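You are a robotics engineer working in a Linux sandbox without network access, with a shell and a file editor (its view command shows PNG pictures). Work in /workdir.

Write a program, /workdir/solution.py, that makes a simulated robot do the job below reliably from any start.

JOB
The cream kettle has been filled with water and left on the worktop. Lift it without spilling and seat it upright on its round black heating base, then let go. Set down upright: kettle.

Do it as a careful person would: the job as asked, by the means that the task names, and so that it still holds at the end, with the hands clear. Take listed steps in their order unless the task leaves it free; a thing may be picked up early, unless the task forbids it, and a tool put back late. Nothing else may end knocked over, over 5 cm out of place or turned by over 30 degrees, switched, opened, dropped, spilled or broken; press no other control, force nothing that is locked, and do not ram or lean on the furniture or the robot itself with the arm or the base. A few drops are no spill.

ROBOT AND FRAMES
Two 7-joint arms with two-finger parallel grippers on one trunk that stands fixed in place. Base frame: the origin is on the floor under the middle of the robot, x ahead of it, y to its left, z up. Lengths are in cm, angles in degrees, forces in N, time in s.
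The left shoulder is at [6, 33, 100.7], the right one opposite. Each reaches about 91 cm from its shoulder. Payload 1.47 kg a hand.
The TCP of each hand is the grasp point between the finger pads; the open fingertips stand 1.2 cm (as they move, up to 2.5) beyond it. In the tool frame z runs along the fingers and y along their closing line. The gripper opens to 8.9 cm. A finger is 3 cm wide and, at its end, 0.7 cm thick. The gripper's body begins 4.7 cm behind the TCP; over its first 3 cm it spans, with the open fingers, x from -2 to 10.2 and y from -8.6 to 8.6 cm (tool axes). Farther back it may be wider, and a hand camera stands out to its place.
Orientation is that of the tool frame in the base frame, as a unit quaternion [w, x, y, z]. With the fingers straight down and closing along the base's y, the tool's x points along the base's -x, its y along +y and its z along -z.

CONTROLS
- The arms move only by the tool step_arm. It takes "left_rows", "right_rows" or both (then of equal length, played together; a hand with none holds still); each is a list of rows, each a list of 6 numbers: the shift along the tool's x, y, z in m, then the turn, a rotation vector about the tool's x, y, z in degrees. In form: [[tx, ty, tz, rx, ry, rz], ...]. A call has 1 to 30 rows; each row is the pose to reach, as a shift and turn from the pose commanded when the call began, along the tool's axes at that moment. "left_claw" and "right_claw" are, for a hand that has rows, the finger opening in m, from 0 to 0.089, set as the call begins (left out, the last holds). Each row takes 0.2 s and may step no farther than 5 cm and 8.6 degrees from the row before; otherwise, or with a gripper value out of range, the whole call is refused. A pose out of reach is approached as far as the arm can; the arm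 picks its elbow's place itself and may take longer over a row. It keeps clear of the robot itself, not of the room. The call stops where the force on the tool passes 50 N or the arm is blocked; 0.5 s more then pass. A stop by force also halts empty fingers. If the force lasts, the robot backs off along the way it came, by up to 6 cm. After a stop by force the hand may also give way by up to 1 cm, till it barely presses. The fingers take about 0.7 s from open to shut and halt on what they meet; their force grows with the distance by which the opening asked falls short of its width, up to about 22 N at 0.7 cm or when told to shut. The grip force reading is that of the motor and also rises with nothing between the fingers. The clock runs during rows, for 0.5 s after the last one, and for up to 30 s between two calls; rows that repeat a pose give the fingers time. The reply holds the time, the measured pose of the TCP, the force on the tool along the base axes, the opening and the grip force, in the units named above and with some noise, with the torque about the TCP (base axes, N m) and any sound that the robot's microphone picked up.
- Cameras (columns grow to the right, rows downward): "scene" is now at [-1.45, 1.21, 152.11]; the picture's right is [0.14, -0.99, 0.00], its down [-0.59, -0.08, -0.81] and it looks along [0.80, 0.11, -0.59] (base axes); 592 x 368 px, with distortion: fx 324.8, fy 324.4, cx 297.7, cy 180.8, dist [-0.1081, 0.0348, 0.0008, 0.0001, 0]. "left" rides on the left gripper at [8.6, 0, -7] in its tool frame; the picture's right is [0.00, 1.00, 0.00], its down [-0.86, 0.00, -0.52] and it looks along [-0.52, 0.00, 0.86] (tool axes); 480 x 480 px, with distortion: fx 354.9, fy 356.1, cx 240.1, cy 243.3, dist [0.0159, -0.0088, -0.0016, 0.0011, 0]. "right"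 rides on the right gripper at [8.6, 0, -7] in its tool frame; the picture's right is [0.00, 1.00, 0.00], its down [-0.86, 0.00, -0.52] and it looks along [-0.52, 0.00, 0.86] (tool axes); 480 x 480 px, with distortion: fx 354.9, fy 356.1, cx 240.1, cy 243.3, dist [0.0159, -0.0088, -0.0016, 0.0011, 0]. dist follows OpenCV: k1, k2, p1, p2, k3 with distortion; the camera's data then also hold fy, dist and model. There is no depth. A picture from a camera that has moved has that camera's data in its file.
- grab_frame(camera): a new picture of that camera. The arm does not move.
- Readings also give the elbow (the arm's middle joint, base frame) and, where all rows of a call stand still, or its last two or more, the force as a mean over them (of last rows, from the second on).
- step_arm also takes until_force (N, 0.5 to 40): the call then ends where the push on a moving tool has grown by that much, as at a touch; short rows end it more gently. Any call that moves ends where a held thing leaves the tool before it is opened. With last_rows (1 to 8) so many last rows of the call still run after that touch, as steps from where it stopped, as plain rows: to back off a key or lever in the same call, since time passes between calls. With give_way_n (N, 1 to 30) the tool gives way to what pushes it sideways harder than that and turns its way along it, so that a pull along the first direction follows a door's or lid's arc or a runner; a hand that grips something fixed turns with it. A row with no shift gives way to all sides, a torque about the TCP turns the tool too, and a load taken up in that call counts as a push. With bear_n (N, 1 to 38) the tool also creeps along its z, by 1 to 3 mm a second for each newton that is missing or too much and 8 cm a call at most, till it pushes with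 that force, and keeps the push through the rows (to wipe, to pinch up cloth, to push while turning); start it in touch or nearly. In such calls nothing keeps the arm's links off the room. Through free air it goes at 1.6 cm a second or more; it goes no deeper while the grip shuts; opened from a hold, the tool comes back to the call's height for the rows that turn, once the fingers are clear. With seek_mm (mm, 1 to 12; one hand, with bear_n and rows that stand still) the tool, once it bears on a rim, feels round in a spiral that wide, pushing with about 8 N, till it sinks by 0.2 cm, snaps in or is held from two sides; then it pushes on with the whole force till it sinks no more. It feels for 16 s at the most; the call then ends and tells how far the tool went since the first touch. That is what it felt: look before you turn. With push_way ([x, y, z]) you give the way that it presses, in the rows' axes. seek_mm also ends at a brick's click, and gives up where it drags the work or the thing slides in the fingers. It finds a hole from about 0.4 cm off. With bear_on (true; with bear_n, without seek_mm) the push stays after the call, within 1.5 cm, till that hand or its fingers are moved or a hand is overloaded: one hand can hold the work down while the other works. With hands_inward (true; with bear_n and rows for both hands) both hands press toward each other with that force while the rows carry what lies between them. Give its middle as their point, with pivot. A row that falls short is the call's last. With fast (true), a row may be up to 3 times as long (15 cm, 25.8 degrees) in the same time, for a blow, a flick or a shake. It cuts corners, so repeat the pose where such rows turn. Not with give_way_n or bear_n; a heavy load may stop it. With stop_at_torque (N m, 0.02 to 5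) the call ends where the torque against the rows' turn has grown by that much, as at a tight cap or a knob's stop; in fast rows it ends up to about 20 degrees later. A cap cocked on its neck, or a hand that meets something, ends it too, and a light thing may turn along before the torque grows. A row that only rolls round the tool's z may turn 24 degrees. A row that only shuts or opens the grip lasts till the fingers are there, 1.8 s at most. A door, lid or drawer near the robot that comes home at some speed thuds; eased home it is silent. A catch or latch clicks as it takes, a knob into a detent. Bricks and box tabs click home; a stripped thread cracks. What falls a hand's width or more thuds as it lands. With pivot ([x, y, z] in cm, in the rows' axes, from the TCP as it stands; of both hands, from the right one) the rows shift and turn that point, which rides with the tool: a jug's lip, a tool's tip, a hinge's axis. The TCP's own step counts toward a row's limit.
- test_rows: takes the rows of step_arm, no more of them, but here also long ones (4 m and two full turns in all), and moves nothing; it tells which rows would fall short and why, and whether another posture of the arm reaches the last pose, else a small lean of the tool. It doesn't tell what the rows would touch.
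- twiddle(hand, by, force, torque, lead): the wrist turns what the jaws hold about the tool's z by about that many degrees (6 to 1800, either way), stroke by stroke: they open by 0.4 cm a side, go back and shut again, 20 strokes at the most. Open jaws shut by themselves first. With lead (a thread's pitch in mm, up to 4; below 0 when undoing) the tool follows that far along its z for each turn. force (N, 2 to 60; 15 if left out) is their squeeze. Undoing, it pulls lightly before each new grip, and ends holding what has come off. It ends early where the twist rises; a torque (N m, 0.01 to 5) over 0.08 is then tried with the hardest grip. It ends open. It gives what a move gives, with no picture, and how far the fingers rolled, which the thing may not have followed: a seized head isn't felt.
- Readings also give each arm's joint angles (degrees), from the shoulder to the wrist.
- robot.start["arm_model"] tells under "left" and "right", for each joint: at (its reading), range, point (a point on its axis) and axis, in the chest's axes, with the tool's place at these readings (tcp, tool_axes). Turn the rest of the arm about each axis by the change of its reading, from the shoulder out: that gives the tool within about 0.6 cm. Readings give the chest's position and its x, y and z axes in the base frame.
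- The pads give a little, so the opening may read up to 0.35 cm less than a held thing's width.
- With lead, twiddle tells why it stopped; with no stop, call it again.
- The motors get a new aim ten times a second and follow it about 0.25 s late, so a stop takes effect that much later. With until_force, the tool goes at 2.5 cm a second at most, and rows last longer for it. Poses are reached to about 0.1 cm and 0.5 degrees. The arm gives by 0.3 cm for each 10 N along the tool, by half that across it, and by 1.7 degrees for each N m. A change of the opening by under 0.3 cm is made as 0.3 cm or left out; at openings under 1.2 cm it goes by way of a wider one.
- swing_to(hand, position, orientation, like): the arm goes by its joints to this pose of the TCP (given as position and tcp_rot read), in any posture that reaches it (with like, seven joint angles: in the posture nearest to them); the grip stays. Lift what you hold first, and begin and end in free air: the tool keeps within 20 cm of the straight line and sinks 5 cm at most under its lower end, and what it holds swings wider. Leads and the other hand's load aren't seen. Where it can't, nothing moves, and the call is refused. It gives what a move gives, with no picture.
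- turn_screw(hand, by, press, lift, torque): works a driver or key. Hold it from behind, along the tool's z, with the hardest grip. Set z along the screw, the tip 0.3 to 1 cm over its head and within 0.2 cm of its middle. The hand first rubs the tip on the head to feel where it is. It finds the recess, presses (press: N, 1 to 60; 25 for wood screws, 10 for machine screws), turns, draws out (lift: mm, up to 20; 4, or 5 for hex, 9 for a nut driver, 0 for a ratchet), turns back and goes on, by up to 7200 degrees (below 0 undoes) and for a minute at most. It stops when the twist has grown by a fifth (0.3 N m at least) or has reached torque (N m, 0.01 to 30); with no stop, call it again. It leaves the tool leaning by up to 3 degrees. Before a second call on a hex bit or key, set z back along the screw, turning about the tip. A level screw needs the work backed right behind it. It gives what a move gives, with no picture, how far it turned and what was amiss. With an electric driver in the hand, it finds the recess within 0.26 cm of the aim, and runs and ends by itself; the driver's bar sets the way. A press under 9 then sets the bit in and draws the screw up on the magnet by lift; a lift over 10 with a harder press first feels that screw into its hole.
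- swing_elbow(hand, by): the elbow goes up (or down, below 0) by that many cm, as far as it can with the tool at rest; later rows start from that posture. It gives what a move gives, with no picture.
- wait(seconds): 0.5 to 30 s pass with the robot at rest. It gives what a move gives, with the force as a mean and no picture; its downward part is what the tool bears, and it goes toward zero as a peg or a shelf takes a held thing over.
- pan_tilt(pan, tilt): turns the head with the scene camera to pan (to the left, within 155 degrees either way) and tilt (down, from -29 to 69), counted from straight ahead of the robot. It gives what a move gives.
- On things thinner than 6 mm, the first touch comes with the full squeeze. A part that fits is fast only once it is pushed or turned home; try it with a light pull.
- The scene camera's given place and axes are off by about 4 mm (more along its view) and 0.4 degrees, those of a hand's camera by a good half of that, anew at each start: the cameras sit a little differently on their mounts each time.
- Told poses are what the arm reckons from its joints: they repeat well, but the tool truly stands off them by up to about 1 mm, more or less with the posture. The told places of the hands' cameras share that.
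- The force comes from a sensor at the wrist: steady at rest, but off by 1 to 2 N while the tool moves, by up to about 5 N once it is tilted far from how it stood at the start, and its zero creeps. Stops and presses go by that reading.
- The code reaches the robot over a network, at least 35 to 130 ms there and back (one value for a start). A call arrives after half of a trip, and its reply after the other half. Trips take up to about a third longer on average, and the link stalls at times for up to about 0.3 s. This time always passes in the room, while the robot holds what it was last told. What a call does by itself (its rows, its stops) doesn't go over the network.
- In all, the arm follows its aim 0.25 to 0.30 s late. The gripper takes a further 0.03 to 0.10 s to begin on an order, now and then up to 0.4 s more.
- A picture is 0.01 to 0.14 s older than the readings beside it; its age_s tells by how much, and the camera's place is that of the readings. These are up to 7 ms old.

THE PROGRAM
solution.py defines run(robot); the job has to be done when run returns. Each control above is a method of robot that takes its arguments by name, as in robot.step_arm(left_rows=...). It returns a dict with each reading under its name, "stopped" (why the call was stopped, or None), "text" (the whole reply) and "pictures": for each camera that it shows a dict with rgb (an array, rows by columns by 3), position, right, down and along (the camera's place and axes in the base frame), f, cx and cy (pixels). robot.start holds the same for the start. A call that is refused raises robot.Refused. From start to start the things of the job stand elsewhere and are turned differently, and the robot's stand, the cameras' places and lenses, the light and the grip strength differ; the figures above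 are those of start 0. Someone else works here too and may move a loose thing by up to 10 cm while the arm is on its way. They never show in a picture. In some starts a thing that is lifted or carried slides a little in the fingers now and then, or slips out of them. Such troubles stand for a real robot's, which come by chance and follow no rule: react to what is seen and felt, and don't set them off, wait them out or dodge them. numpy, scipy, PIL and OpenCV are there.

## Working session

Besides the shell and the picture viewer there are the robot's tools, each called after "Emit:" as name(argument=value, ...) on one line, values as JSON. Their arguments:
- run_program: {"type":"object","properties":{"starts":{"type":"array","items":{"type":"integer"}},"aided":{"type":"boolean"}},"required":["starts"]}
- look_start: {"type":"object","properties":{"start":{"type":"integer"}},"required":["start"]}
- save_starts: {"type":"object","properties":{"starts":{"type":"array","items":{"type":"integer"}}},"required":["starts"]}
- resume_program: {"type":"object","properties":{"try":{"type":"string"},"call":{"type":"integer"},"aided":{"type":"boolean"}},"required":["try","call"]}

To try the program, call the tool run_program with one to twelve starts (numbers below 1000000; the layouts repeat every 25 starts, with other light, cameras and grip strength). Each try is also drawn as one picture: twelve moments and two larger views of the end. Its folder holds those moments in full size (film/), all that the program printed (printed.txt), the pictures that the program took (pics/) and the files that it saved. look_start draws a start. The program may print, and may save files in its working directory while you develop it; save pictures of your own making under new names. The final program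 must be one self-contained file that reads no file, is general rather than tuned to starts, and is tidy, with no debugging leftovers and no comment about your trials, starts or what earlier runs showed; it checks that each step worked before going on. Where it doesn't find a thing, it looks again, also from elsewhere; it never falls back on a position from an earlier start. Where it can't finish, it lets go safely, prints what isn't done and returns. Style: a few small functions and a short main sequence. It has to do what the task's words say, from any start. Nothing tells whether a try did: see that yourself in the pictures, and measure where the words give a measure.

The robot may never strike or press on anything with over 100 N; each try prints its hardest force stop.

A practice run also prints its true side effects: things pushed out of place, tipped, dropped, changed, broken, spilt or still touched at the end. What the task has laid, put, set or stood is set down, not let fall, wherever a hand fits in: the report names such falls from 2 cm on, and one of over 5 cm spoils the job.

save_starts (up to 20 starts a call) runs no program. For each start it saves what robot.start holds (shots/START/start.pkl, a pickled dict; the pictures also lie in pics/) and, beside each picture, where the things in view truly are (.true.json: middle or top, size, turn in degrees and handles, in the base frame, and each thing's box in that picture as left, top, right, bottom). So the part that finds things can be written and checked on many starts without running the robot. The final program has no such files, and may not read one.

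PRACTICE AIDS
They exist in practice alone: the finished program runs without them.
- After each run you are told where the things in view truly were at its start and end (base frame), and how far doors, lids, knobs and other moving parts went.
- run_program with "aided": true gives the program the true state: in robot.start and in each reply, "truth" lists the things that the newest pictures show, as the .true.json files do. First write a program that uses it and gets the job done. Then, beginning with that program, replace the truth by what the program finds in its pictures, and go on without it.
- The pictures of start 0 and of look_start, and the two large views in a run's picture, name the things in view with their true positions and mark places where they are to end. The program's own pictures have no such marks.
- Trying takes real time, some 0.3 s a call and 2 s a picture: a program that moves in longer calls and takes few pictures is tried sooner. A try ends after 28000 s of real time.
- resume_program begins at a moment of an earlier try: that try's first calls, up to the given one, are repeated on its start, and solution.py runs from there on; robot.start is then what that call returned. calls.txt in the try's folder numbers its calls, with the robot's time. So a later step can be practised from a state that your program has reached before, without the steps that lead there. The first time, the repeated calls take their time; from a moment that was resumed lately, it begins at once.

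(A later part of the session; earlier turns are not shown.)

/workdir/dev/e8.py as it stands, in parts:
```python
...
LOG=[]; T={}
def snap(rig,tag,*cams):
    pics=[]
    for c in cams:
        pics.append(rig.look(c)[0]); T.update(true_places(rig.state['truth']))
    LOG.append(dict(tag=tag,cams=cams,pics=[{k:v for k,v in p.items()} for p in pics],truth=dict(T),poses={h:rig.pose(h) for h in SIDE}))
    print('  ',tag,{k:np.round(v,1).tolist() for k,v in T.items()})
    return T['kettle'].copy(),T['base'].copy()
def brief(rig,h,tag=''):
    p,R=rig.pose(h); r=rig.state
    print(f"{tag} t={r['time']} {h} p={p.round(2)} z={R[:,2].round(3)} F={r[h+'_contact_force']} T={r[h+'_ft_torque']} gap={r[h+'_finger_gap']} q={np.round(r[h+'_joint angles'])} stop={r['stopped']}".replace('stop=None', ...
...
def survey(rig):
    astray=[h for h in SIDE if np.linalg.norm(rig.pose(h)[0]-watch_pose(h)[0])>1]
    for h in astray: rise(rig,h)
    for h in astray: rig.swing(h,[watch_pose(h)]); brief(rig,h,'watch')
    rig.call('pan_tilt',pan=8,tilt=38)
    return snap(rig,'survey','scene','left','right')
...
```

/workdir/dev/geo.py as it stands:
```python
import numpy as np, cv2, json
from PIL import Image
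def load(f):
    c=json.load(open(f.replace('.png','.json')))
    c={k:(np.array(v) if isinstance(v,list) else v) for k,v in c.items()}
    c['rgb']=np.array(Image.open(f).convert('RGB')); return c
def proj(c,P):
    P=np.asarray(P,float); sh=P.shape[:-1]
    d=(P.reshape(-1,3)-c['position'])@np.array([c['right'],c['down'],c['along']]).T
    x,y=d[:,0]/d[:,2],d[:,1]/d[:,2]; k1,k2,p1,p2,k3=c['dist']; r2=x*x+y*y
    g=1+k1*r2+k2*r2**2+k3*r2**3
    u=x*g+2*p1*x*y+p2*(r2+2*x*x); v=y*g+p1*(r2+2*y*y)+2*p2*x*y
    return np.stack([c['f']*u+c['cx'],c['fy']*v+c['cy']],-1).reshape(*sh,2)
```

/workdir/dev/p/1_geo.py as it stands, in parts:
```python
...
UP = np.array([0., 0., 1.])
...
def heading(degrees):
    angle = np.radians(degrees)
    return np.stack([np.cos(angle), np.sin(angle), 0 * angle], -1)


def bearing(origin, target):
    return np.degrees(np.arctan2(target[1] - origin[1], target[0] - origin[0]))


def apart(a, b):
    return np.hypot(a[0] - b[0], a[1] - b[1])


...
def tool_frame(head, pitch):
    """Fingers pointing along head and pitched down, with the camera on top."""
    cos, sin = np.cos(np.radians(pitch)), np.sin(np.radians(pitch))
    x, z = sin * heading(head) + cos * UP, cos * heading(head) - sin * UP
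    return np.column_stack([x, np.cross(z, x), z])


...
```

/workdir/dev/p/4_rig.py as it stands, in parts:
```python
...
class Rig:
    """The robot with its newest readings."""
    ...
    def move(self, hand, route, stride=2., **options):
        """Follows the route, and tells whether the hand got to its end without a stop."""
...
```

View /tmp/z.png

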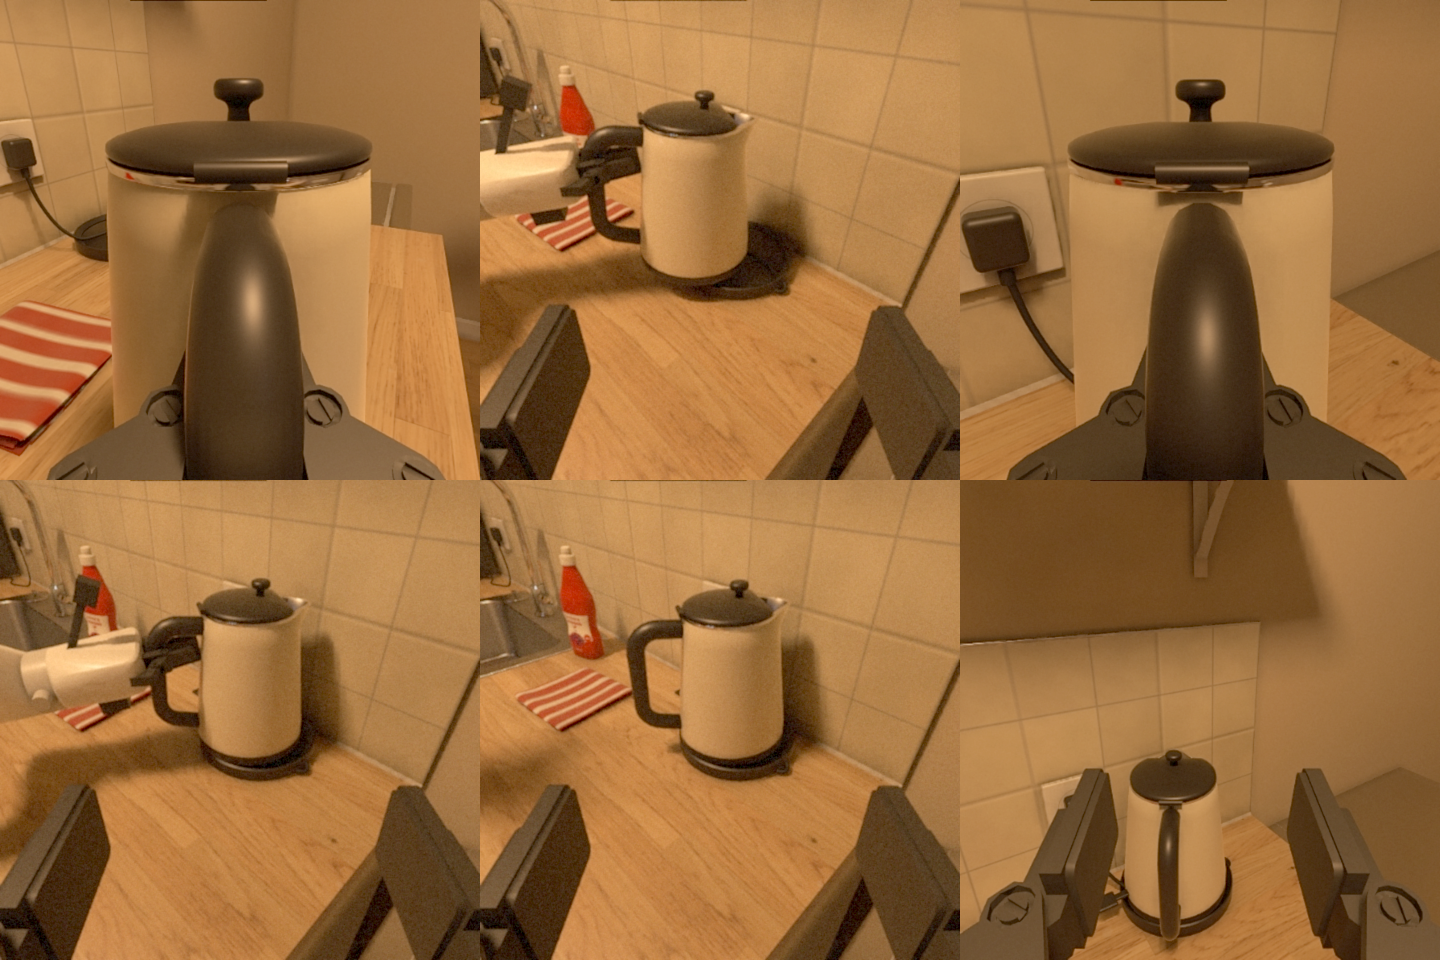

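View /workdir/runs/012_start2/film.png

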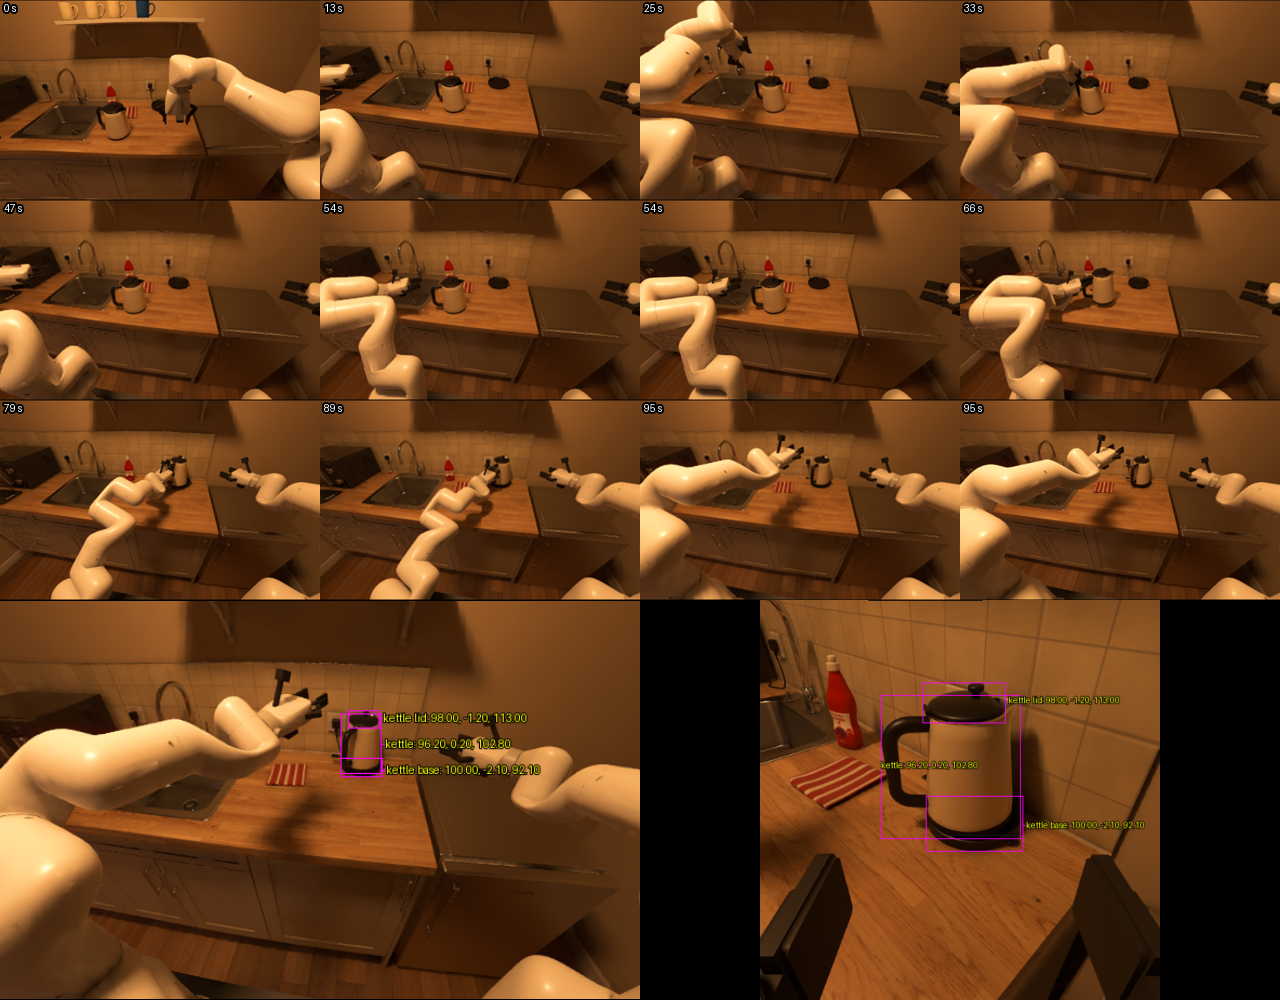

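```bash
cd /workdir; cat > dev/e9.py <<'EOF'

def run(robot):
    rig=Rig(robot)
    kettle,base=survey(rig)
    az=bearing(rig.arms['right'].shoulder,base)
    for back,z,pitch in ((34,122,15),(24,120,30),(20,104,-5)):
        if z<110 and apart(kettle,base)<36: continue
        ok=rig.move('right',[(base[:3]*[1,1,0]-back*heading(az+10)+z*UP,tool_frame(az+10,pitch))],4); brief(rig,'right')
        snap(rig,'close','right')
    pickle.dump(LOG,open('log.pkl','wb'))
EOF
cat dev/p/1_geo.py dev/p/3_plan.py dev/p/4_rig.py dev/e8.py dev/e9.py > solution.py
```

```text
(no output)
```

Emit:
run_program(starts=[0,1,2,5,10,11,12,14,16,18,19], aided=true)

```text
start 0: the program ran to its end; ended at 18 s after 14 calls; force stops 0; side effects: none; picture: runs/013_start0/film.png
truly, at the start (base frame, cm): kettle middle [62.5, 33.0, 100.8], turned -117.0 degrees; kettle base middle [98.8, 0.8, 92.1], turned -85.0 degrees
truly, at the end (base frame, cm): kettle middle [62.5, 33.0, 100.8], turned -117.0 degrees; kettle base middle [98.8, 0.8, 92.1], turned -85.0 degrees; kettle base cord middle [97.1, 8.6, 97.8]; kettle base plug middle [107.8, 10.0, 107.0], turned -90.0 degrees; kettle lid middle [63.8, 35.5, 110.9], turned to -0.0 degrees (shut 0.0, open 82.0); folded tea towel middle [88.0, 28.0, 91.8], turned -84.0 degrees; kettle switch middle [52.8, 35.3, 93.2], turned to -0.0 degrees (shut 0.0, open 14.0)
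truly, parts that move: kettle lid turns from 0 (shut) to 82 (open) degrees: -0 at the start, -0 to -0 on the way, -0 at the end; kettle switch turns from 0 (shut) to 14 (open) degrees: -0 at the start, -0 to -0 on the way, -0 at the end
watch t=8.0 left p=[ 40.01  58.03 128.04] z=[ 0.62  -0.771 -0.142] F=[-0.5, 1.6, 0.5] T=[0.04, 0.03, -0.1] gap=8.88 q=[ -42.    3.  -31.   95.   77.  122. -104.] 
watch t=10.5 right p=[ 39.95 -38.03 127.97] z=[ 0.623  0.769 -0.141] F=[-0.1, -2.9, -0.1] T=[0.07, -0.01, 0.27] gap=8.88 q=[-49. -34.  -5. 129.  78. 102. -97.] 
   survey {'kettle': [63.8, 35.5, 91.0, -117.0, 0.0, 0.0], 'base': [98.8, 0.8, 91.0, 0.0, 0.0, 0.0], 'btilt': 180}
 t=14.7 right p=[ 69.47 -16.2  122.22] z=[ 0.838  0.482 -0.256] F=[1.3, -2.7, 0.7] T=[0.06, 0.14, 0.43] gap=8.88 q=[-49.   2.  66. 104.  87.  12. -91.] 
   close {'kettle': [63.8, 35.5, 91.0, -117.0, 0.0, 0.0], 'base': [98.8, 0.8, 91.0, 0.0, 0.0, 0.0], 'btilt': 180}
 t=16.2 right p=[ 77.99 -11.13 120.03] z=[ 0.75   0.433 -0.499] F=[0.4, -2.0, 0.4] T=[0.12, 0.09, 0.25] gap=8.88 q=[ -7.  23.  28.  82.  11.  20. -25.] 
   close {'kettle': [63.8, 35.5, 91.0, -117.0, 0.0, 0.0], 'base': [98.8, 0.8, 91.0, 0.0, 0.0, 0.0], 'btilt': 180}
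 t=18.2 right p=[ 81.55  -9.5  105.18] z=[0.867 0.493 0.08 ] F=[1.5, -1.9, 0.4] T=[-0.05, 0.03, 0.36] gap=8.88 q=[-26.  76.  74.  90. -18. -36. -56.] stop=stopped in row 5 (right hand): the arm was blocked (forearm on something outside); the commanded pose is 
   close {'kettle': [63.8, 35.5, 91.0, -117.0, 0.0, 0.0], 'base': [98.8, 0.8, 91.0, 0.0, 0.0, 0.0], 'btilt': 180}

start 1: the program ran to its end; ended at 15 s after 14 calls; force stops 0; side effects: none; picture: runs/013_start1/film.png
truly, at the start (base frame, cm): kettle middle [63.3, 28.6, 100.8], turned -67.0 degrees; kettle base middle [96.8, -6.2, 92.7], turned 141.0 degrees; kettle lid middle [62.3, 31.2, 110.9], turned to -0.0 degrees (shut 0.0, open 82.0); kettle switch middle [55.4, 22.6, 93.2], turned to -0.0 degrees (shut 0.0, open 14.0)
truly, at the end (base frame, cm): kettle middle [63.3, 28.6, 100.8], turned -67.0 degrees; kettle base middle [96.3, -6.3, 92.7], turned 145.0 degrees; kettle base cord middle [100.3, -1.5, 94.2]; kettle base plug middle [107.8, 5.0, 107.0], turned -90.0 degrees; kettle lid middle [62.3, 31.2, 110.9], turned to -0.0 degrees (shut 0.0, open 82.0); folded tea towel middle [88.0, 23.0, 91.8], turned -84.0 degrees
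truly, parts that move: kettle lid turns from 0 (shut) to 82 (open) degrees: -0 at the start, -0 to -0 on the way, -0 at the end; kettle switch turns from 0 (shut) to 14 (open) degrees: -0 at the start, -0 to -0 on the way, -0 at the end
watch t=5.0 left p=[ 39.95  58.   128.01] z=[ 0.626 -0.767 -0.141] F=[-0.3, -0.2, -0.6] T=[-0.06, -0.06, 0.05] gap=8.88 q=[ 33. -30. -81.  98.  52.  95. -93.] 
watch t=7.5 right p=[ 39.98 -38.01 128.05] z=[ 0.62   0.773 -0.136] F=[0.3, -0.1, 0.1] T=[0.06, 0.0, 0.01] gap=8.88 q=[-48. -33.  -5. 129.  78. 102. -97.] 
   survey {'kettle': [62.3, 31.2, 91.0, -67.0, 0.0, 0.0], 'base': [96.3, -6.3, 91.6, 0.0, 0.0, 0.0], 'btilt': 4}
 t=11.2 right p=[ 66.01 -21.69 121.95] z=[ 0.866  0.429 -0.258] F=[0.0, -0.7, -0.7] T=[0.13, -0.13, 0.04] gap=8.88 q=[-53. -16.  56. 114.  98.  27. -92.] 
   close {'kettle': [62.3, 31.2, 91.0, -67.0, 0.0, 0.0], 'base': [96.3, -6.3, 91.6, 0.0, 0.0, 0.0], 'btilt': 4}
 t=13.4 right p=[ 74.7  -17.09 120.02] z=[ 0.778  0.379 -0.501] F=[0.1, -0.3, 0.0] T=[0.06, -0.03, 0.04] gap=8.88 q=[-31.  15.  48.  95.  10.  16. -24.] 
   close {'kettle': [62.3, 31.2, 91.0, -67.0, 0.0, 0.0], 'base': [96.3, -6.3, 91.6, 0.0, 0.0, 0.0], 'btilt': 4}
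 t=15.3 right p=[ 78.29 -15.24 104.99] z=[0.893 0.447 0.051] F=[0.2, 0.1, -0.8] T=[0.13, -0.11, -0.02] gap=8.88 q=[-36.  68.  70. 104. -16. -42. -50.] stop=stopped in row 5 (right hand): the arm was blocked; the commanded pose is now the measured one
   close {'kettle': [62.3, 31.2, 91.0, -67.0, 0.0, 0.0], 'base': [96.3, -6.3, 91.6, 0.0, 0.0, 0.0], 'btilt': 4}

start 2: the program ran to its end; ended at 19 s after 14 calls; force stops 0; side effects: none; picture: runs/013_start2/film.png
truly, at the start (base frame, cm): kettle middle [65.6, 31.7, 100.8], turned 78.0 degrees; kettle base middle [98.2, -0.4, 92.1], turned 162.0 degrees; kettle lid middle [65.0, 28.9, 110.9], turned to -0.0 degrees (shut 0.0, open 82.0)
truly, at the end (base frame, cm): kettle middle [65.6, 31.7, 100.8], turned 78.0 degrees; kettle base middle [98.2, -0.4, 92.1], turned 162.0 degrees; kettle base cord middle [100.8, 1.8, 95.3]; kettle base plug middle [107.8, 10.0, 107.0], turned -90.0 degrees; folded tea towel middle [88.0, 28.0, 91.8], turned -84.0 degrees; kettle lid middle [65.0, 28.9, 110.9], turned to -0.0 degrees (shut 0.0, open 82.0); kettle switch middle [75.6, 32.1, 93.2], turned to -0.0 degrees (shut 0.0, open 14.0)
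truly, parts that move: kettle lid turns from 0 (shut) to 82 (open) degrees: -0 at the start, -0 to -0 on the way, -0 at the end; kettle switch turns from 0 (shut) to 14 (open) degrees: -0 at the start, -0 to -0 on the way, -0 at the end
watch t=8.9 left p=[ 40.01  58.04 127.97] z=[ 0.625 -0.768 -0.14 ] F=[1.2, 2.3, 1.6] T=[0.16, 0.13, -0.41] gap=8.87 q=[ -51.    2.  -21.   95.   77.  121. -104.] 
watch t=11.4 right p=[ 40.03 -38.01 127.99] z=[ 0.622  0.77  -0.143] F=[-1.4, 1.5, 0.6] T=[-0.11, 0.03, -0.27] gap=8.87 q=[-49. -34.  -5. 129.  78. 102. -98.] 
   survey {'kettle': [65.0, 28.9, 91.0, 78.0, 0.0, 0.0], 'base': [98.2, -0.4, 91.0, 0.0, 0.0, 0.0], 'btilt': 0}
 t=15.6 right p=[ 68.7  -17.15 122.09] z=[ 0.841  0.476 -0.255] F=[-1.6, 1.2, 0.3] T=[-0.07, -0.02, -0.26] gap=8.87 q=[-51.  -3.  65. 106.  91.  16. -92.] 
   close {'kettle': [65.0, 28.9, 91.0, 78.0, 0.0, 0.0], 'base': [98.2, -0.4, 91.0, 0.0, 0.0, 0.0], 'btilt': 0}
 t=17.1 right p=[ 77.31 -12.13 119.87] z=[ 0.752  0.426 -0.503] F=[-0.6, 2.0, -0.6] T=[-0.12, -0.09, -0.25] gap=8.87 q=[-11.  21.  32.  85.  10.  19. -24.] 
   close {'kettle': [65.0, 28.9, 91.0, 78.0, 0.0, 0.0], 'base': [98.2, -0.4, 91.0, 0.0, 0.0, 0.0], 'btilt': 0}
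 t=19.1 right p=[ 80.68 -10.44 105.14] z=[0.871 0.488 0.058] F=[-1.4, 2.0, 0.5] T=[-0.01, 0.07, -0.33] gap=8.87 q=[-28.  72.  70.  94. -17. -38. -50.] stop=stopped in row 5 (right hand): the arm was blocked; the commanded pose is now the measured one
   close {'kettle': [65.0, 28.9, 91.0, 78.0, 0.0, 0.0], 'base': [98.2, -0.4, 91.0, 0.0, 0.0, 0.0], 'btilt': 0}

start 5: the program ran to its end; ended at 17 s after 14 calls; force stops 0; side effects: none; picture: runs/013_start5/film.png
truly, at the start (base frame, cm): kettle middle [60.5, 10.1, 100.8], turned -38.0 degrees; kettle base middle [98.2, -5.4, 92.1], turned 2.0 degrees; kettle lid middle [58.3, 11.8, 110.9], turned to -0.0 degrees (shut 0.0, open 82.0); kettle switch middle [56.5, 1.0, 93.2], turned to -0.0 degrees (shut 0.0, open 14.0)
truly, at the end (base frame, cm): kettle middle [60.5, 10.1, 100.8], turned -38.0 degrees; kettle base middle [98.2, -5.4, 92.1], turned 2.0 degrees; kettle switch middle [56.5, 1.0, 93.2], turned to -0.0 degrees (shut 0.0, open 14.0); kettle base cord middle [100.4, 9.0, 95.5]; kettle base plug middle [107.8, 5.0, 107.0], turned -90.0 degrees; kettle lid middle [58.3, 11.8, 110.9], turned to -0.0 degrees (shut 0.0, open 82.0); folded tea towel middle [88.0, 23.0, 91.8], turned -84.0 degrees
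truly, parts that move: kettle lid turns from 0 (shut) to 82 (open) degrees: -0 at the start, -0 to -0 on the way, -0 at the end; kettle switch turns from 0 (shut) to 14 (open) degrees: -0 at the start, -0 to -0 on the way, -0 at the end
watch t=5.3 left p=[ 39.96  58.02 127.97] z=[ 0.62  -0.772 -0.14 ] F=[0.2, -0.4, -0.1] T=[0.0, -0.04, 0.09] gap=8.88 q=[ 33. -25. -84.  97.  56. 100. -95.] 
watch t=8.0 right p=[ 40.02 -37.99 128.  ] z=[ 0.624  0.768 -0.143] F=[0.2, -0.8, 0.9] T=[-0.1, 0.08, 0.09] gap=8.88 q=[-20. -38. -22. 130.  69.  87. -94.] 
   survey {'kettle': [58.3, 11.8, 91.0, -38.0, 0.0, 0.0], 'base': [98.2, -5.4, 91.0, 0.0, 0.0, 0.0], 'btilt': 0}
 t=12.9 right p=[ 67.8  -20.71 122.09] z=[ 0.864  0.434 -0.256] F=[0.2, -0.5, 1.1] T=[-0.07, 0.14, 0.08] gap=8.88 q=[-10.  -5.  22. 110.  91.  15. -93.] 
   close {'kettle': [58.3, 11.8, 91.0, -38.0, 0.0, 0.0], 'base': [98.2, -5.4, 91.0, 0.0, 0.0, 0.0], 'btilt': 0}
 t=15.1 right p=[ 76.76 -16.14 120.02] z=[ 0.775  0.39  -0.498] F=[0.3, -0.2, 1.0] T=[-0.07, 0.14, 0.04] gap=8.88 q=[ -1.  16.  16.  88.  27.  19. -36.] 
   close {'kettle': [58.3, 11.8, 91.0, -38.0, 0.0, 0.0], 'base': [98.2, -5.4, 91.0, 0.0, 0.0, 0.0], 'btilt': 0}
 t=17.0 right p=[ 80.28 -14.43 104.23] z=[0.893 0.442 0.079] F=[0.3, -0.9, 1.7] T=[-0.12, 0.16, 0.13] gap=8.88 q=[-36.  91.  93. 100.  -4. -38. -89.] 
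   close {'kettle': [58.3, 11.8, 91.0, -38.0, 0.0, 0.0], 'base': [98.2, -5.4, 91.0, 0.0, 0.0, 0.0], 'btilt': 0}

start 10: the program ran to its end; ended at 18 s after 14 calls; force stops 0; side effects: none; picture: runs/013_start10/film.png
truly, at the start (base frame, cm): kettle middle [59.3, 21.0, 100.8], turned -175.0 degrees; kettle base middle [98.2, 4.6, 92.1], turned 41.0 degrees; kettle lid middle [62.1, 21.2, 110.9], turned to -0.0 degrees (shut 0.0, open 82.0)
truly, at the end (base frame, cm): kettle middle [59.3, 21.0, 100.8], turned -175.0 degrees; kettle base middle [98.2, 4.6, 92.1], turned 41.0 degrees; kettle base cord middle [96.6, 15.5, 97.1]; kettle base plug middle [107.8, 15.0, 107.0], turned -90.0 degrees; kettle lid middle [62.1, 21.2, 110.9], turned to -0.0 degrees (shut 0.0, open 82.0); folded tea towel middle [88.0, 33.0, 91.8], turned -84.0 degrees
truly, parts that move: kettle lid turns from 0 (shut) to 82 (open) degrees: -0 at the start, -0 to -0 on the way, -0 at the end
watch t=8.5 left p=[ 39.98  58.01 128.  ] z=[ 0.626 -0.768 -0.135] F=[-0.8, 0.1, -0.2] T=[-0.03, -0.04, 0.07] gap=8.88 q=[ -47.    2.  -25.   95.   77.  122. -104.] 
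watch t=11.0 right p=[ 39.96 -38.04 127.99] z=[ 0.624  0.769 -0.139] F=[2.8, -3.0, 0.7] T=[-0.01, 0.13, 0.59] gap=8.88 q=[-39. -34. -11. 129.  75.  97. -97.] 
   survey {'kettle': [62.1, 21.2, 91.0, -175.0, 0.0, 0.0], 'base': [98.2, 4.6, 91.0, 0.0, 0.0, 0.0], 'btilt': 0}
 t=15.1 right p=[ 69.42 -13.47 122.06] z=[ 0.819  0.513 -0.257] F=[2.2, -3.1, 1.1] T=[0.04, 0.22, 0.53] gap=8.88 q=[-30.   3.  50. 103.  85.  10. -91.] 
   close {'kettle': [62.1, 21.2, 91.0, -175.0, 0.0, 0.0], 'base': [98.2, 4.6, 91.0, 0.0, 0.0, 0.0], 'btilt': 0}
 t=16.3 right p=[ 77.92  -8.15 120.01] z=[ 0.729  0.466 -0.501] F=[1.8, -2.2, 1.3] T=[0.09, 0.27, 0.35] gap=8.88 q=[  0.  24.  23.  78.  15.  21. -27.] 
   close {'kettle': [62.1, 21.2, 91.0, -175.0, 0.0, 0.0], 'base': [98.2, 4.6, 91.0, 0.0, 0.0, 0.0], 'btilt': 0}
 t=18.2 right p=[ 81.33  -6.18 104.11] z=[0.847 0.527 0.067] F=[3.2, -3.7, 1.3] T=[-0.11, 0.12, 0.7] gap=8.88 q=[-24.  81.  79.  88. -14. -34. -65.] stop=stopped in row 5 (right hand): the arm was blocked; the commanded pose is now the measured one
   close {'kettle': [62.1, 21.2, 91.0, -175.0, 0.0, 0.0], 'base': [98.2, 4.6, 91.0, 0.0, 0.0, 0.0], 'btilt': 0}

start 11: the program ran to its end; ended at 15 s after 14 calls; force stops 0; side effects: none; picture: runs/013_start11/film.png
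truly, at the start (base frame, cm): kettle middle [62.3, 14.8, 100.8], turned -47.0 degrees; kettle base middle [98.1, -0.4, 92.1], turned -88.0 degrees; kettle lid middle [60.5, 16.9, 110.9], turned to -0.0 degrees (shut 0.0, open 82.0); kettle switch middle [56.8, 6.5, 93.2], turned to -0.0 degrees (shut 0.0, open 14.0)
truly, at the end (base frame, cm): kettle middle [62.3, 14.8, 100.8], turned -47.0 degrees; kettle base middle [98.1, -0.4, 92.1], turned -88.0 degrees; kettle switch middle [56.8, 6.5, 93.2], turned to -0.0 degrees (shut 0.0, open 14.0); kettle base plug middle [107.8, 10.0, 107.0], turned -90.0 degrees; kettle lid middle [60.5, 16.9, 110.9], turned to -0.0 degrees (shut 0.0, open 82.0); kettle base cord middle [106.7, 10.1, 94.5]; folded tea towel middle [88.0, 28.0, 91.8], turned -84.0 degrees
truly, parts that move: kettle lid turns from 0 (shut) to 82 (open) degrees: -0 at the start, -0 to -0 on the way, -0 at the end; kettle switch turns from 0 (shut) to 14 (open) degrees: -0 at the start, -0 to -0 on the way, -0 at the end
watch t=5.3 left p=[ 40.    58.04 127.93] z=[ 0.625 -0.768 -0.142] F=[3.9, 3.8, 1.3] T=[0.05, 0.2, -0.8] gap=8.87 q=[ 31. -21. -86.  97.  59. 103. -97.] 
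watch t=8.0 right p=[ 39.95 -38.03 128.04] z=[ 0.623  0.769 -0.141] F=[-0.2, 0.2, 0.1] T=[-0.01, 0.04, -0.02] gap=8.87 q=[-32. -35. -15. 129.  73.  94. -95.] 
   survey {'kettle': [60.4, 16.8, 91.0, -47.0, 0.0, 0.0], 'base': [98.1, -0.4, 91.0, 0.0, 0.0, 0.0], 'btilt': 0}
 t=11.7 right p=[ 68.5  -17.19 122.14] z=[ 0.842  0.478 -0.253] F=[-0.3, 0.1, 0.8] T=[-0.03, 0.09, -0.03] gap=8.87 q=[-23.  -2.  38. 106.  91.  15. -93.] 
   close {'kettle': [60.4, 16.9, 91.0, -47.0, 0.0, 0.0], 'base': [98.1, -0.4, 91.0, 0.0, 0.0, 0.0], 'btilt': 0}
 t=12.9 right p=[ 77.33 -12.12 119.8 ] z=[ 0.751  0.424 -0.506] F=[-0.3, -0.6, 0.0] T=[0.06, 0.01, 0.06] gap=8.87 q=[ -4.  20.  23.  84.  18.  20. -29.] 
   close {'kettle': [60.4, 16.9, 91.0, -47.0, 0.0, 0.0], 'base': [98.1, -0.4, 91.0, 0.0, 0.0, 0.0], 'btilt': 0}
 t=14.7 right p=[ 80.66 -10.3  104.02] z=[0.869 0.488 0.084] F=[-0.1, 0.7, -0.3] T=[0.04, 0.01, -0.07] gap=8.87 q=[-30.  85.  84.  95. -12. -36. -72.] 
   close {'kettle': [60.4, 16.9, 91.0, -47.0, 0.0, 0.0], 'base': [98.1, -0.4, 91.0, 0.0, 0.0, 0.0], 'btilt': 0}

start 12: the program ran to its end; ended at 17 s after 14 calls; force stops 0; side effects: none; picture: runs/013_start12/film.png
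truly, at the start (base frame, cm): kettle middle [59.1, 23.6, 100.8], turned -116.0 degrees; kettle base middle [98.2, -0.4, 92.1], turned -133.0 degrees; kettle lid middle [60.4, 26.1, 110.9], turned to -0.0 degrees (shut 0.0, open 82.0); kettle switch middle [49.4, 25.7, 93.2], turned to -0.0 degrees (shut 0.0, open 14.0)
truly, at the end (base frame, cm): kettle middle [59.1, 23.6, 100.8], turned -116.0 degrees; kettle base middle [98.2, -0.4, 92.1], turned -133.0 degrees; kettle base cord middle [107.7, 4.8, 94.0]; kettle base plug middle [107.8, 10.0, 107.0], turned -90.0 degrees; folded tea towel middle [88.0, 28.0, 91.8], turned -84.0 degrees; kettle lid middle [60.4, 26.1, 110.9], turned to -0.0 degrees (shut 0.0, open 82.0)
truly, parts that move: kettle lid turns from 0 (shut) to 82 (open) degrees: -0 at the start, -0 to -0 on the way, -0 at the end; kettle switch turns from 0 (shut) to 14 (open) degrees: -0 at the start, -0 to -0 on the way, -0 at the end
watch t=5.7 left p=[ 40.11  57.93 128.02] z=[ 0.624 -0.769 -0.137] F=[1.7, 0.0, -1.4] T=[-0.16, -0.12, -0.19] gap=8.88 q=[ 32. -26. -83.  98.  56.  98. -95.] 
watch t=8.2 right p=[ 40.05 -38.05 127.97] z=[ 0.623  0.771 -0.136] F=[-0.2, 0.0, 0.1] T=[-0.01, 0.03, -0.03] gap=8.88 q=[-25. -36. -19. 130.  71.  90. -95.] 
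   survey {'kettle': [60.4, 26.1, 91.0, -116.0, 0.0, 0.0], 'base': [98.2, -0.4, 91.0, 0.0, 0.0, 0.0], 'btilt': 0}
 t=13.1 right p=[ 68.55 -17.23 121.95] z=[ 0.843  0.471 -0.259] F=[-0.3, -0.2, -0.1] T=[0.02, 0.0, 0.01] gap=8.88 q=[-14.  -2.  30. 107.  89.  14. -92.] 
   close {'kettle': [60.4, 26.1, 91.0, -116.0, 0.0, 0.0], 'base': [98.2, -0.4, 91.0, 0.0, 0.0, 0.0], 'btilt': 0}
 t=14.5 right p=[ 77.36 -12.14 119.93] z=[ 0.754  0.421 -0.505] F=[-0.5, 0.2, 0.3] T=[-0.03, 0.0, -0.04] gap=8.88 q=[  1.  20.  17.  84.  21.  20. -32.] 
   close {'kettle': [60.4, 26.1, 91.0, -116.0, 0.0, 0.0], 'base': [98.2, -0.4, 91.0, 0.0, 0.0, 0.0], 'btilt': 0}
 t=17.0 right p=[ 80.69 -10.15 104.12] z=[0.863 0.497 0.087] F=[-0.5, -0.1, 0.2] T=[-0.01, 0.05, -0.02] gap=8.88 q=[-30.  88.  88.  95. -10. -35. -79.] 
   close {'kettle': [60.4, 26.1, 91.0, -116.0, 0.0, 0.0], 'base': [98.2, -0.4, 91.0, 0.0, 0.0, 0.0], 'btilt': 0}

start 14: the program ran to its end; ended at 16 s after 14 calls; force stops 0; side effects: none; picture: runs/013_start14/film.png
truly, at the start (base frame, cm): kettle middle [59.0, 29.9, 100.8], turned 58.0 degrees; kettle base middle [98.2, 4.6, 92.1], turned -64.0 degrees; kettle lid middle [57.4, 27.5, 110.9], turned to -0.0 degrees (shut 0.0, open 82.0)
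truly, at the end (base frame, cm): kettle middle [59.0, 29.9, 100.8], turned 58.0 degrees; kettle base middle [98.2, 4.6, 92.1], turned -64.0 degrees; kettle base plug middle [107.8, 15.0, 107.0], turned -90.0 degrees; kettle base cord middle [106.1, 17.6, 94.9]; kettle switch middle [68.4, 26.8, 93.2], turned to -0.0 degrees (shut 0.0, open 14.0); kettle lid middle [57.4, 27.5, 110.9], turned to -0.0 degrees (shut 0.0, open 82.0); folded tea towel middle [88.0, 33.0, 91.8], turned -84.0 degrees
truly, parts that move: kettle lid turns from 0 (shut) to 82 (open) degrees: -0 at the start, -0 to -0 on the way, -0 at the end; kettle switch turns from 0 (shut) to 14 (open) degrees: -0 at the start, -0 to -0 on the way, -0 at the end
watch t=5.4 left p=[ 39.98  57.97 127.97] z=[ 0.626 -0.768 -0.137] F=[-0.3, 0.5, -1.0] T=[-0.12, -0.1, -0.01] gap=8.89 q=[  -8.    4.  -67.   95.   80.  124. -104.] 
watch t=7.9 right p=[ 40.01 -38.04 128.  ] z=[ 0.623  0.769 -0.142] F=[-0.4, 0.2, 0.0] T=[-0.01, 0.0, -0.06] gap=8.89 q=[-39. -34. -11. 129.  75.  98. -96.] 
   survey {'kettle': [57.5, 27.5, 91.0, 58.0, 0.0, 0.0], 'base': [98.2, 4.6, 91.0, 0.0, 0.0, 0.0], 'btilt': 0}
 t=12.0 right p=[ 69.48 -13.54 122.16] z=[ 0.818  0.515 -0.257] F=[-0.5, 0.2, -0.2] T=[-0.01, -0.02, -0.05] gap=8.89 q=[-30.   3.  50. 103.  85.  11. -90.] 
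   close {'kettle': [57.5, 27.5, 91.0, 58.0, 0.0, 0.0], 'base': [98.2, 4.6, 91.0, 0.0, 0.0, 0.0], 'btilt': 0}
 t=14.0 right p=[ 77.86  -8.18 120.07] z=[ 0.733  0.465 -0.496] F=[-0.5, 0.4, -0.2] T=[-0.02, -0.05, -0.07] gap=8.89 q=[  0.  24.  22.  79.  15.  21. -27.] 
   close {'kettle': [57.5, 27.5, 91.0, 58.0, 0.0, 0.0], 'base': [98.2, 4.6, 91.0, 0.0, 0.0, 0.0], 'btilt': 0}
 t=16.0 right p=[ 81.37  -6.41 104.13] z=[0.849 0.524 0.066] F=[-0.7, 0.5, -0.1] T=[0.0, 0.01, -0.1] gap=8.89 q=[-24.  81.  80.  88. -14. -34. -66.] stop=stopped in row 5 (right hand): the arm was blocked; the commanded pose is now the measured one
   close {'kettle': [57.5, 27.5, 91.0, 58.0, 0.0, 0.0], 'base': [98.2, 4.6, 91.0, 0.0, 0.0, 0.0], 'btilt': 0}

start 16: the program ran to its end; ended at 14 s after 14 calls; force stops 0; side effects: none; picture: runs/013_start16/film.png
truly, at the start (base frame, cm): kettle middle [57.8, 25.5, 100.8], turned -119.0 degrees; kettle base middle [98.2, -0.4, 92.1], turned 162.0 degrees; kettle lid middle [59.2, 27.9, 110.9], turned to -0.0 degrees (shut 0.0, open 82.0); kettle switch middle [48.2, 28.1, 93.2], turned to -0.0 degrees (shut 0.0, open 14.0)
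truly, at the end (base frame, cm): kettle middle [57.8, 25.5, 100.8], turned -119.0 degrees; kettle base middle [98.2, -0.4, 92.1], turned 162.0 degrees; kettle base cord middle [100.8, 1.8, 95.3]; kettle base plug middle [107.8, 10.0, 107.0], turned -90.0 degrees; kettle lid middle [59.2, 27.9, 110.9], turned to -0.0 degrees (shut 0.0, open 82.0); folded tea towel middle [88.0, 28.0, 91.8], turned -84.0 degrees
truly, parts that move: kettle lid turns from 0 (shut) to 82 (open) degrees: -0 at the start, -0 to -0 on the way, -0 at the end; kettle switch turns from 0 (shut) to 14 (open) degrees: -0 at the start, -0 to -0 on the way, -0 at the end
watch t=4.7 left p=[ 39.96  57.98 127.98] z=[ 0.619 -0.773 -0.141] F=[0.5, -0.7, 0.5] T=[0.02, 0.06, -0.04] gap=8.9 q=[ 34. -30. -81.  98.  52.  96. -93.] 
watch t=7.2 right p=[ 40.02 -38.04 128.02] z=[ 0.622  0.77  -0.139] F=[-1.6, 3.5, -1.8] T=[0.12, -0.21, -0.51] gap=8.9 q=[-48. -34.  -5. 129.  78. 102. -97.] 
   survey {'kettle': [59.2, 27.9, 91.0, -119.0, 0.0, 0.0], 'base': [98.2, -0.4, 91.0, 0.0, 0.0, 0.0], 'btilt': 0}
 t=11.1 right p=[ 68.59 -17.16 122.02] z=[ 0.841  0.476 -0.257] F=[-1.5, 2.1, -0.8] T=[-0.04, -0.18, -0.4] gap=8.9 q=[-50.  -3.  64. 106.  91.  16. -92.] 
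   close {'kettle': [59.2, 27.9, 91.0, -119.0, 0.0, 0.0], 'base': [98.2, -0.4, 91.0, 0.0, 0.0, 0.0], 'btilt': 0}
 t=12.4 right p=[ 77.33 -12.1  120.05] z=[ 0.752  0.428 -0.501] F=[-1.5, 2.2, -0.2] T=[-0.15, -0.16, -0.33] gap=8.9 q=[-12.  21.  32.  84.  10.  19. -24.] 
   close {'kettle': [59.2, 27.9, 91.0, -119.0, 0.0, 0.0], 'base': [98.2, -0.4, 91.0, 0.0, 0.0, 0.0], 'btilt': 0}
 t=14.4 right p=[ 80.66 -10.45 105.93] z=[0.869 0.486 0.093] F=[-1.7, 3.6, -1.1] T=[0.12, -0.12, -0.59] gap=8.9 q=[-28.  73.  71.  93. -19. -38. -50.] stop=stopped in row 5 (right hand): the arm was blocked (forearm on something outside); the commanded pose is
   close {'kettle': [59.2, 27.9, 91.0, -119.0, 0.0, 0.0], 'base': [98.2, -0.4, 91.0, 0.0, 0.0, 0.0], 'btilt': 0}

start 18: the program ran to its end; ended at 16 s after 14 calls; force stops 0; side effects: none; picture: runs/013_start18/film.png
truly, at the start (base frame, cm): kettle middle [58.3, 13.8, 100.8], turned -66.0 degrees; kettle base middle [98.2, -5.4, 92.1], turned -124.0 degrees; kettle lid middle [57.2, 16.4, 110.9], turned to -0.0 degrees (shut 0.0, open 82.0); kettle switch middle [50.5, 7.7, 93.2], turned to -0.0 degrees (shut 0.0, open 14.0)
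truly, at the end (base frame, cm): kettle middle [58.3, 13.8, 100.8], turned -66.0 degrees; kettle base middle [98.2, -5.4, 92.1], turned -124.0 degrees; kettle base plug middle [107.8, 5.0, 107.0], turned -90.0 degrees; kettle base cord middle [107.7, 1.0, 94.0]; kettle switch middle [50.5, 7.7, 93.2], turned to -0.0 degrees (shut 0.0, open 14.0); kettle lid middle [57.2, 16.4, 110.9], turned to -0.0 degrees (shut 0.0, open 82.0); folded tea towel middle [88.0, 23.0, 91.8], turned -84.0 degrees
truly, parts that move: kettle lid turns from 0 (shut) to 82 (open) degrees: -0 at the start, -0 to -0 on the way, -0 at the end; kettle switch turns from 0 (shut) to 14 (open) degrees: -0 at the start, -0 to -0 on the way, -0 at the end
watch t=5.8 left p=[ 39.99  57.98 127.96] z=[ 0.622 -0.771 -0.137] F=[1.5, 0.5, -3.4] T=[-0.41, -0.36, -0.29] gap=8.87 q=[ 32. -26. -84.  97.  56.  99. -95.] 
watch t=8.4 right p=[ 39.96 -38.04 128.01] z=[ 0.624  0.769 -0.139] F=[0.5, 0.4, 0.3] T=[-0.07, 0.02, 0.03] gap=8.87 q=[-48. -34.  -5. 129.  78. 102. -97.] 
   survey {'kettle': [57.2, 16.4, 91.0, -66.0, 0.0, 0.0], 'base': [98.2, -5.4, 91.0, 0.0, 0.0, 0.0], 'btilt': 0}
 t=12.6 right p=[ 67.83 -20.65 122.01] z=[ 0.862  0.437 -0.256] F=[0.5, -0.1, 0.4] T=[-0.05, 0.03, 0.06] gap=8.87 q=[-52.  -9.  59. 110.  95.  21. -92.] 
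   close {'kettle': [57.2, 16.4, 91.0, -66.0, 0.0, 0.0], 'base': [98.2, -5.4, 91.0, 0.0, 0.0, 0.0], 'btilt': 0}
 t=14.1 right p=[ 76.83 -16.2  120.06] z=[ 0.777  0.385 -0.498] F=[0.1, -0.1, 1.1] T=[-0.07, 0.1, 0.03] gap=8.87 q=[-20.  19.  38.  89.  10.  17. -24.] 
   close {'kettle': [57.2, 16.4, 91.0, -66.0, 0.0, 0.0], 'base': [98.2, -5.4, 91.0, 0.0, 0.0, 0.0], 'btilt': 0}
 t=16.1 right p=[ 80.16 -14.58 104.83] z=[0.893 0.447 0.051] F=[0.4, 0.1, 0.9] T=[-0.08, 0.07, 0.03] gap=8.87 q=[-34.  71.  71.  99. -16. -39. -52.] stop=stopped in row 5 (right hand): the arm was blocked; the commanded pose is now the measured one
   close {'kettle': [57.2, 16.4, 91.0, -66.0, 0.0, 0.0], 'base': [98.2, -5.4, 91.0, 0.0, 0.0, 0.0], 'btilt': 0}

start 19: the program ran to its end; ended at 15 s after 14 calls; force stops 0; side effects: none; picture: runs/013_start19/film.png
truly, at the start (base frame, cm): kettle middle [63.4, 8.7, 100.8], turned -92.0 degrees; kettle base middle [98.2, -5.4, 92.1], turned 26.0 degrees; kettle lid middle [63.5, 11.5, 110.9], turned to -0.0 degrees (shut 0.0, open 82.0); kettle switch middle [53.7, 6.6, 93.2], turned to -0.0 degrees (shut 0.0, open 14.0)
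truly, at the end (base frame, cm): kettle middle [63.4, 8.7, 100.8], turned -92.0 degrees; kettle base middle [98.2, -5.4, 92.1], turned 26.0 degrees; kettle base cord middle [97.9, 7.4, 96.4]; kettle lid middle [63.5, 11.5, 110.9], turned to -0.0 degrees (shut 0.0, open 82.0); kettle base plug middle [107.8, 5.0, 107.0], turned -90.0 degrees; kettle switch middle [53.7, 6.6, 93.2], turned to -0.0 degrees (shut 0.0, open 14.0); folded tea towel middle [88.0, 23.0, 91.8], turned -84.0 degrees
truly, parts that move: kettle lid turns from 0 (shut) to 82 (open) degrees: -0 at the start, -0 to -0 on the way, -0 at the end; kettle switch turns from 0 (shut) to 14 (open) degrees: -0 at the start, -0 to -0 on the way, -0 at the end
watch t=5.0 left p=[ 40.    58.03 127.98] z=[ 0.627 -0.766 -0.139] F=[1.2, 0.6, -0.9] T=[-0.06, -0.12, -0.25] gap=8.88 q=[ 32. -25. -84.  97.  56.  99. -95.] 
watch t=7.6 right p=[ 40.05 -38.02 127.95] z=[ 0.625  0.768 -0.14 ] F=[-3.0, 1.9, -3.4] T=[0.3, -0.4, -0.54] gap=8.88 q=[-16. -39. -24. 130.  67.  84. -93.] 
   survey {'kettle': [63.5, 11.5, 91.0, -92.0, 0.0, 0.0], 'base': [98.2, -5.4, 91.0, 0.0, 0.0, 0.0], 'btilt': 0}
 t=11.3 right p=[ 67.71 -20.63 121.93] z=[ 0.86   0.439 -0.261] F=[-2.7, 1.0, -2.7] T=[0.13, -0.48, -0.34] gap=8.88 q=[ -6.  -5.  18. 110.  90.  15. -93.] 
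   close {'kettle': [63.5, 11.5, 91.0, -92.0, 0.0, 0.0], 'base': [98.2, -5.4, 91.0, 0.0, 0.0, 0.0], 'btilt': 0}
 t=12.8 right p=[ 76.83 -16.13 120.02] z=[ 0.774  0.385 -0.503] F=[-1.9, 1.0, -2.2] T=[0.03, -0.39, -0.24] gap=8.88 q=[  2.  16.  12.  88.  28.  20. -36.] 
   close {'kettle': [63.5, 11.5, 91.0, -92.0, 0.0, 0.0], 'base': [98.2, -5.4, 91.0, 0.0, 0.0, 0.0], 'btilt': 0}
 t=14.7 right p=[ 80.38 -14.36 103.95] z=[0.89  0.447 0.086] F=[-3.5, 0.9, -5.1] T=[0.33, -0.68, -0.39] gap=8.88 q=[-36.  93.  94.  99.  -4. -37. -92.] 
   close {'kettle': [63.5, 11.5, 91.0, -92.0, 0.0, 0.0], 'base': [98.2, -5.4, 91.0, 0.0, 0.0, 0.0], 'btilt': 0}
```

```bash
cd /workdir; cat > /tmp/a.py <<'EOF'
import pickle,sys,numpy as np,cv2
sys.path.insert(0,'dev')
from geo import proj
ims=[]
for s in [0,1,2,5,10,11,12,14,16,18,19]:
    L=pickle.load(open(f'runs/013_start{s}/log.pkl','rb'))
    e=L[2]; p={k:(np.array(v) if isinstance(v,list) else v) for k,v in e['pics'][0].items()}
    c=proj(p,e['truth']['base'][:3]+[0,3,3]); w=105
    M=np.array([[180/w,0,180-c[0]*180/w],[0,180/w,180-c[1]*180/w]])
    im=(255*(p['rgb']/255.)**.5).astype(np.uint8)
    im=cv2.warpAffine(im,M,(360,360),flags=cv2.INTER_CUBIC); cv2.putText(im,str(s),(5,25),0,.8,(0,255,0),2); ims.append(im)
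W=np.zeros((1080,1440,3),np.uint8)
for k,i in enumerate(ims): W[k//4*360:k//4*360+360,k%4*360:k%4*360+360]=i
cv2.imwrite('/tmp/z.png',W[...,::-1])
EOF
python /tmp/a.py
```

```text
(no output)
```

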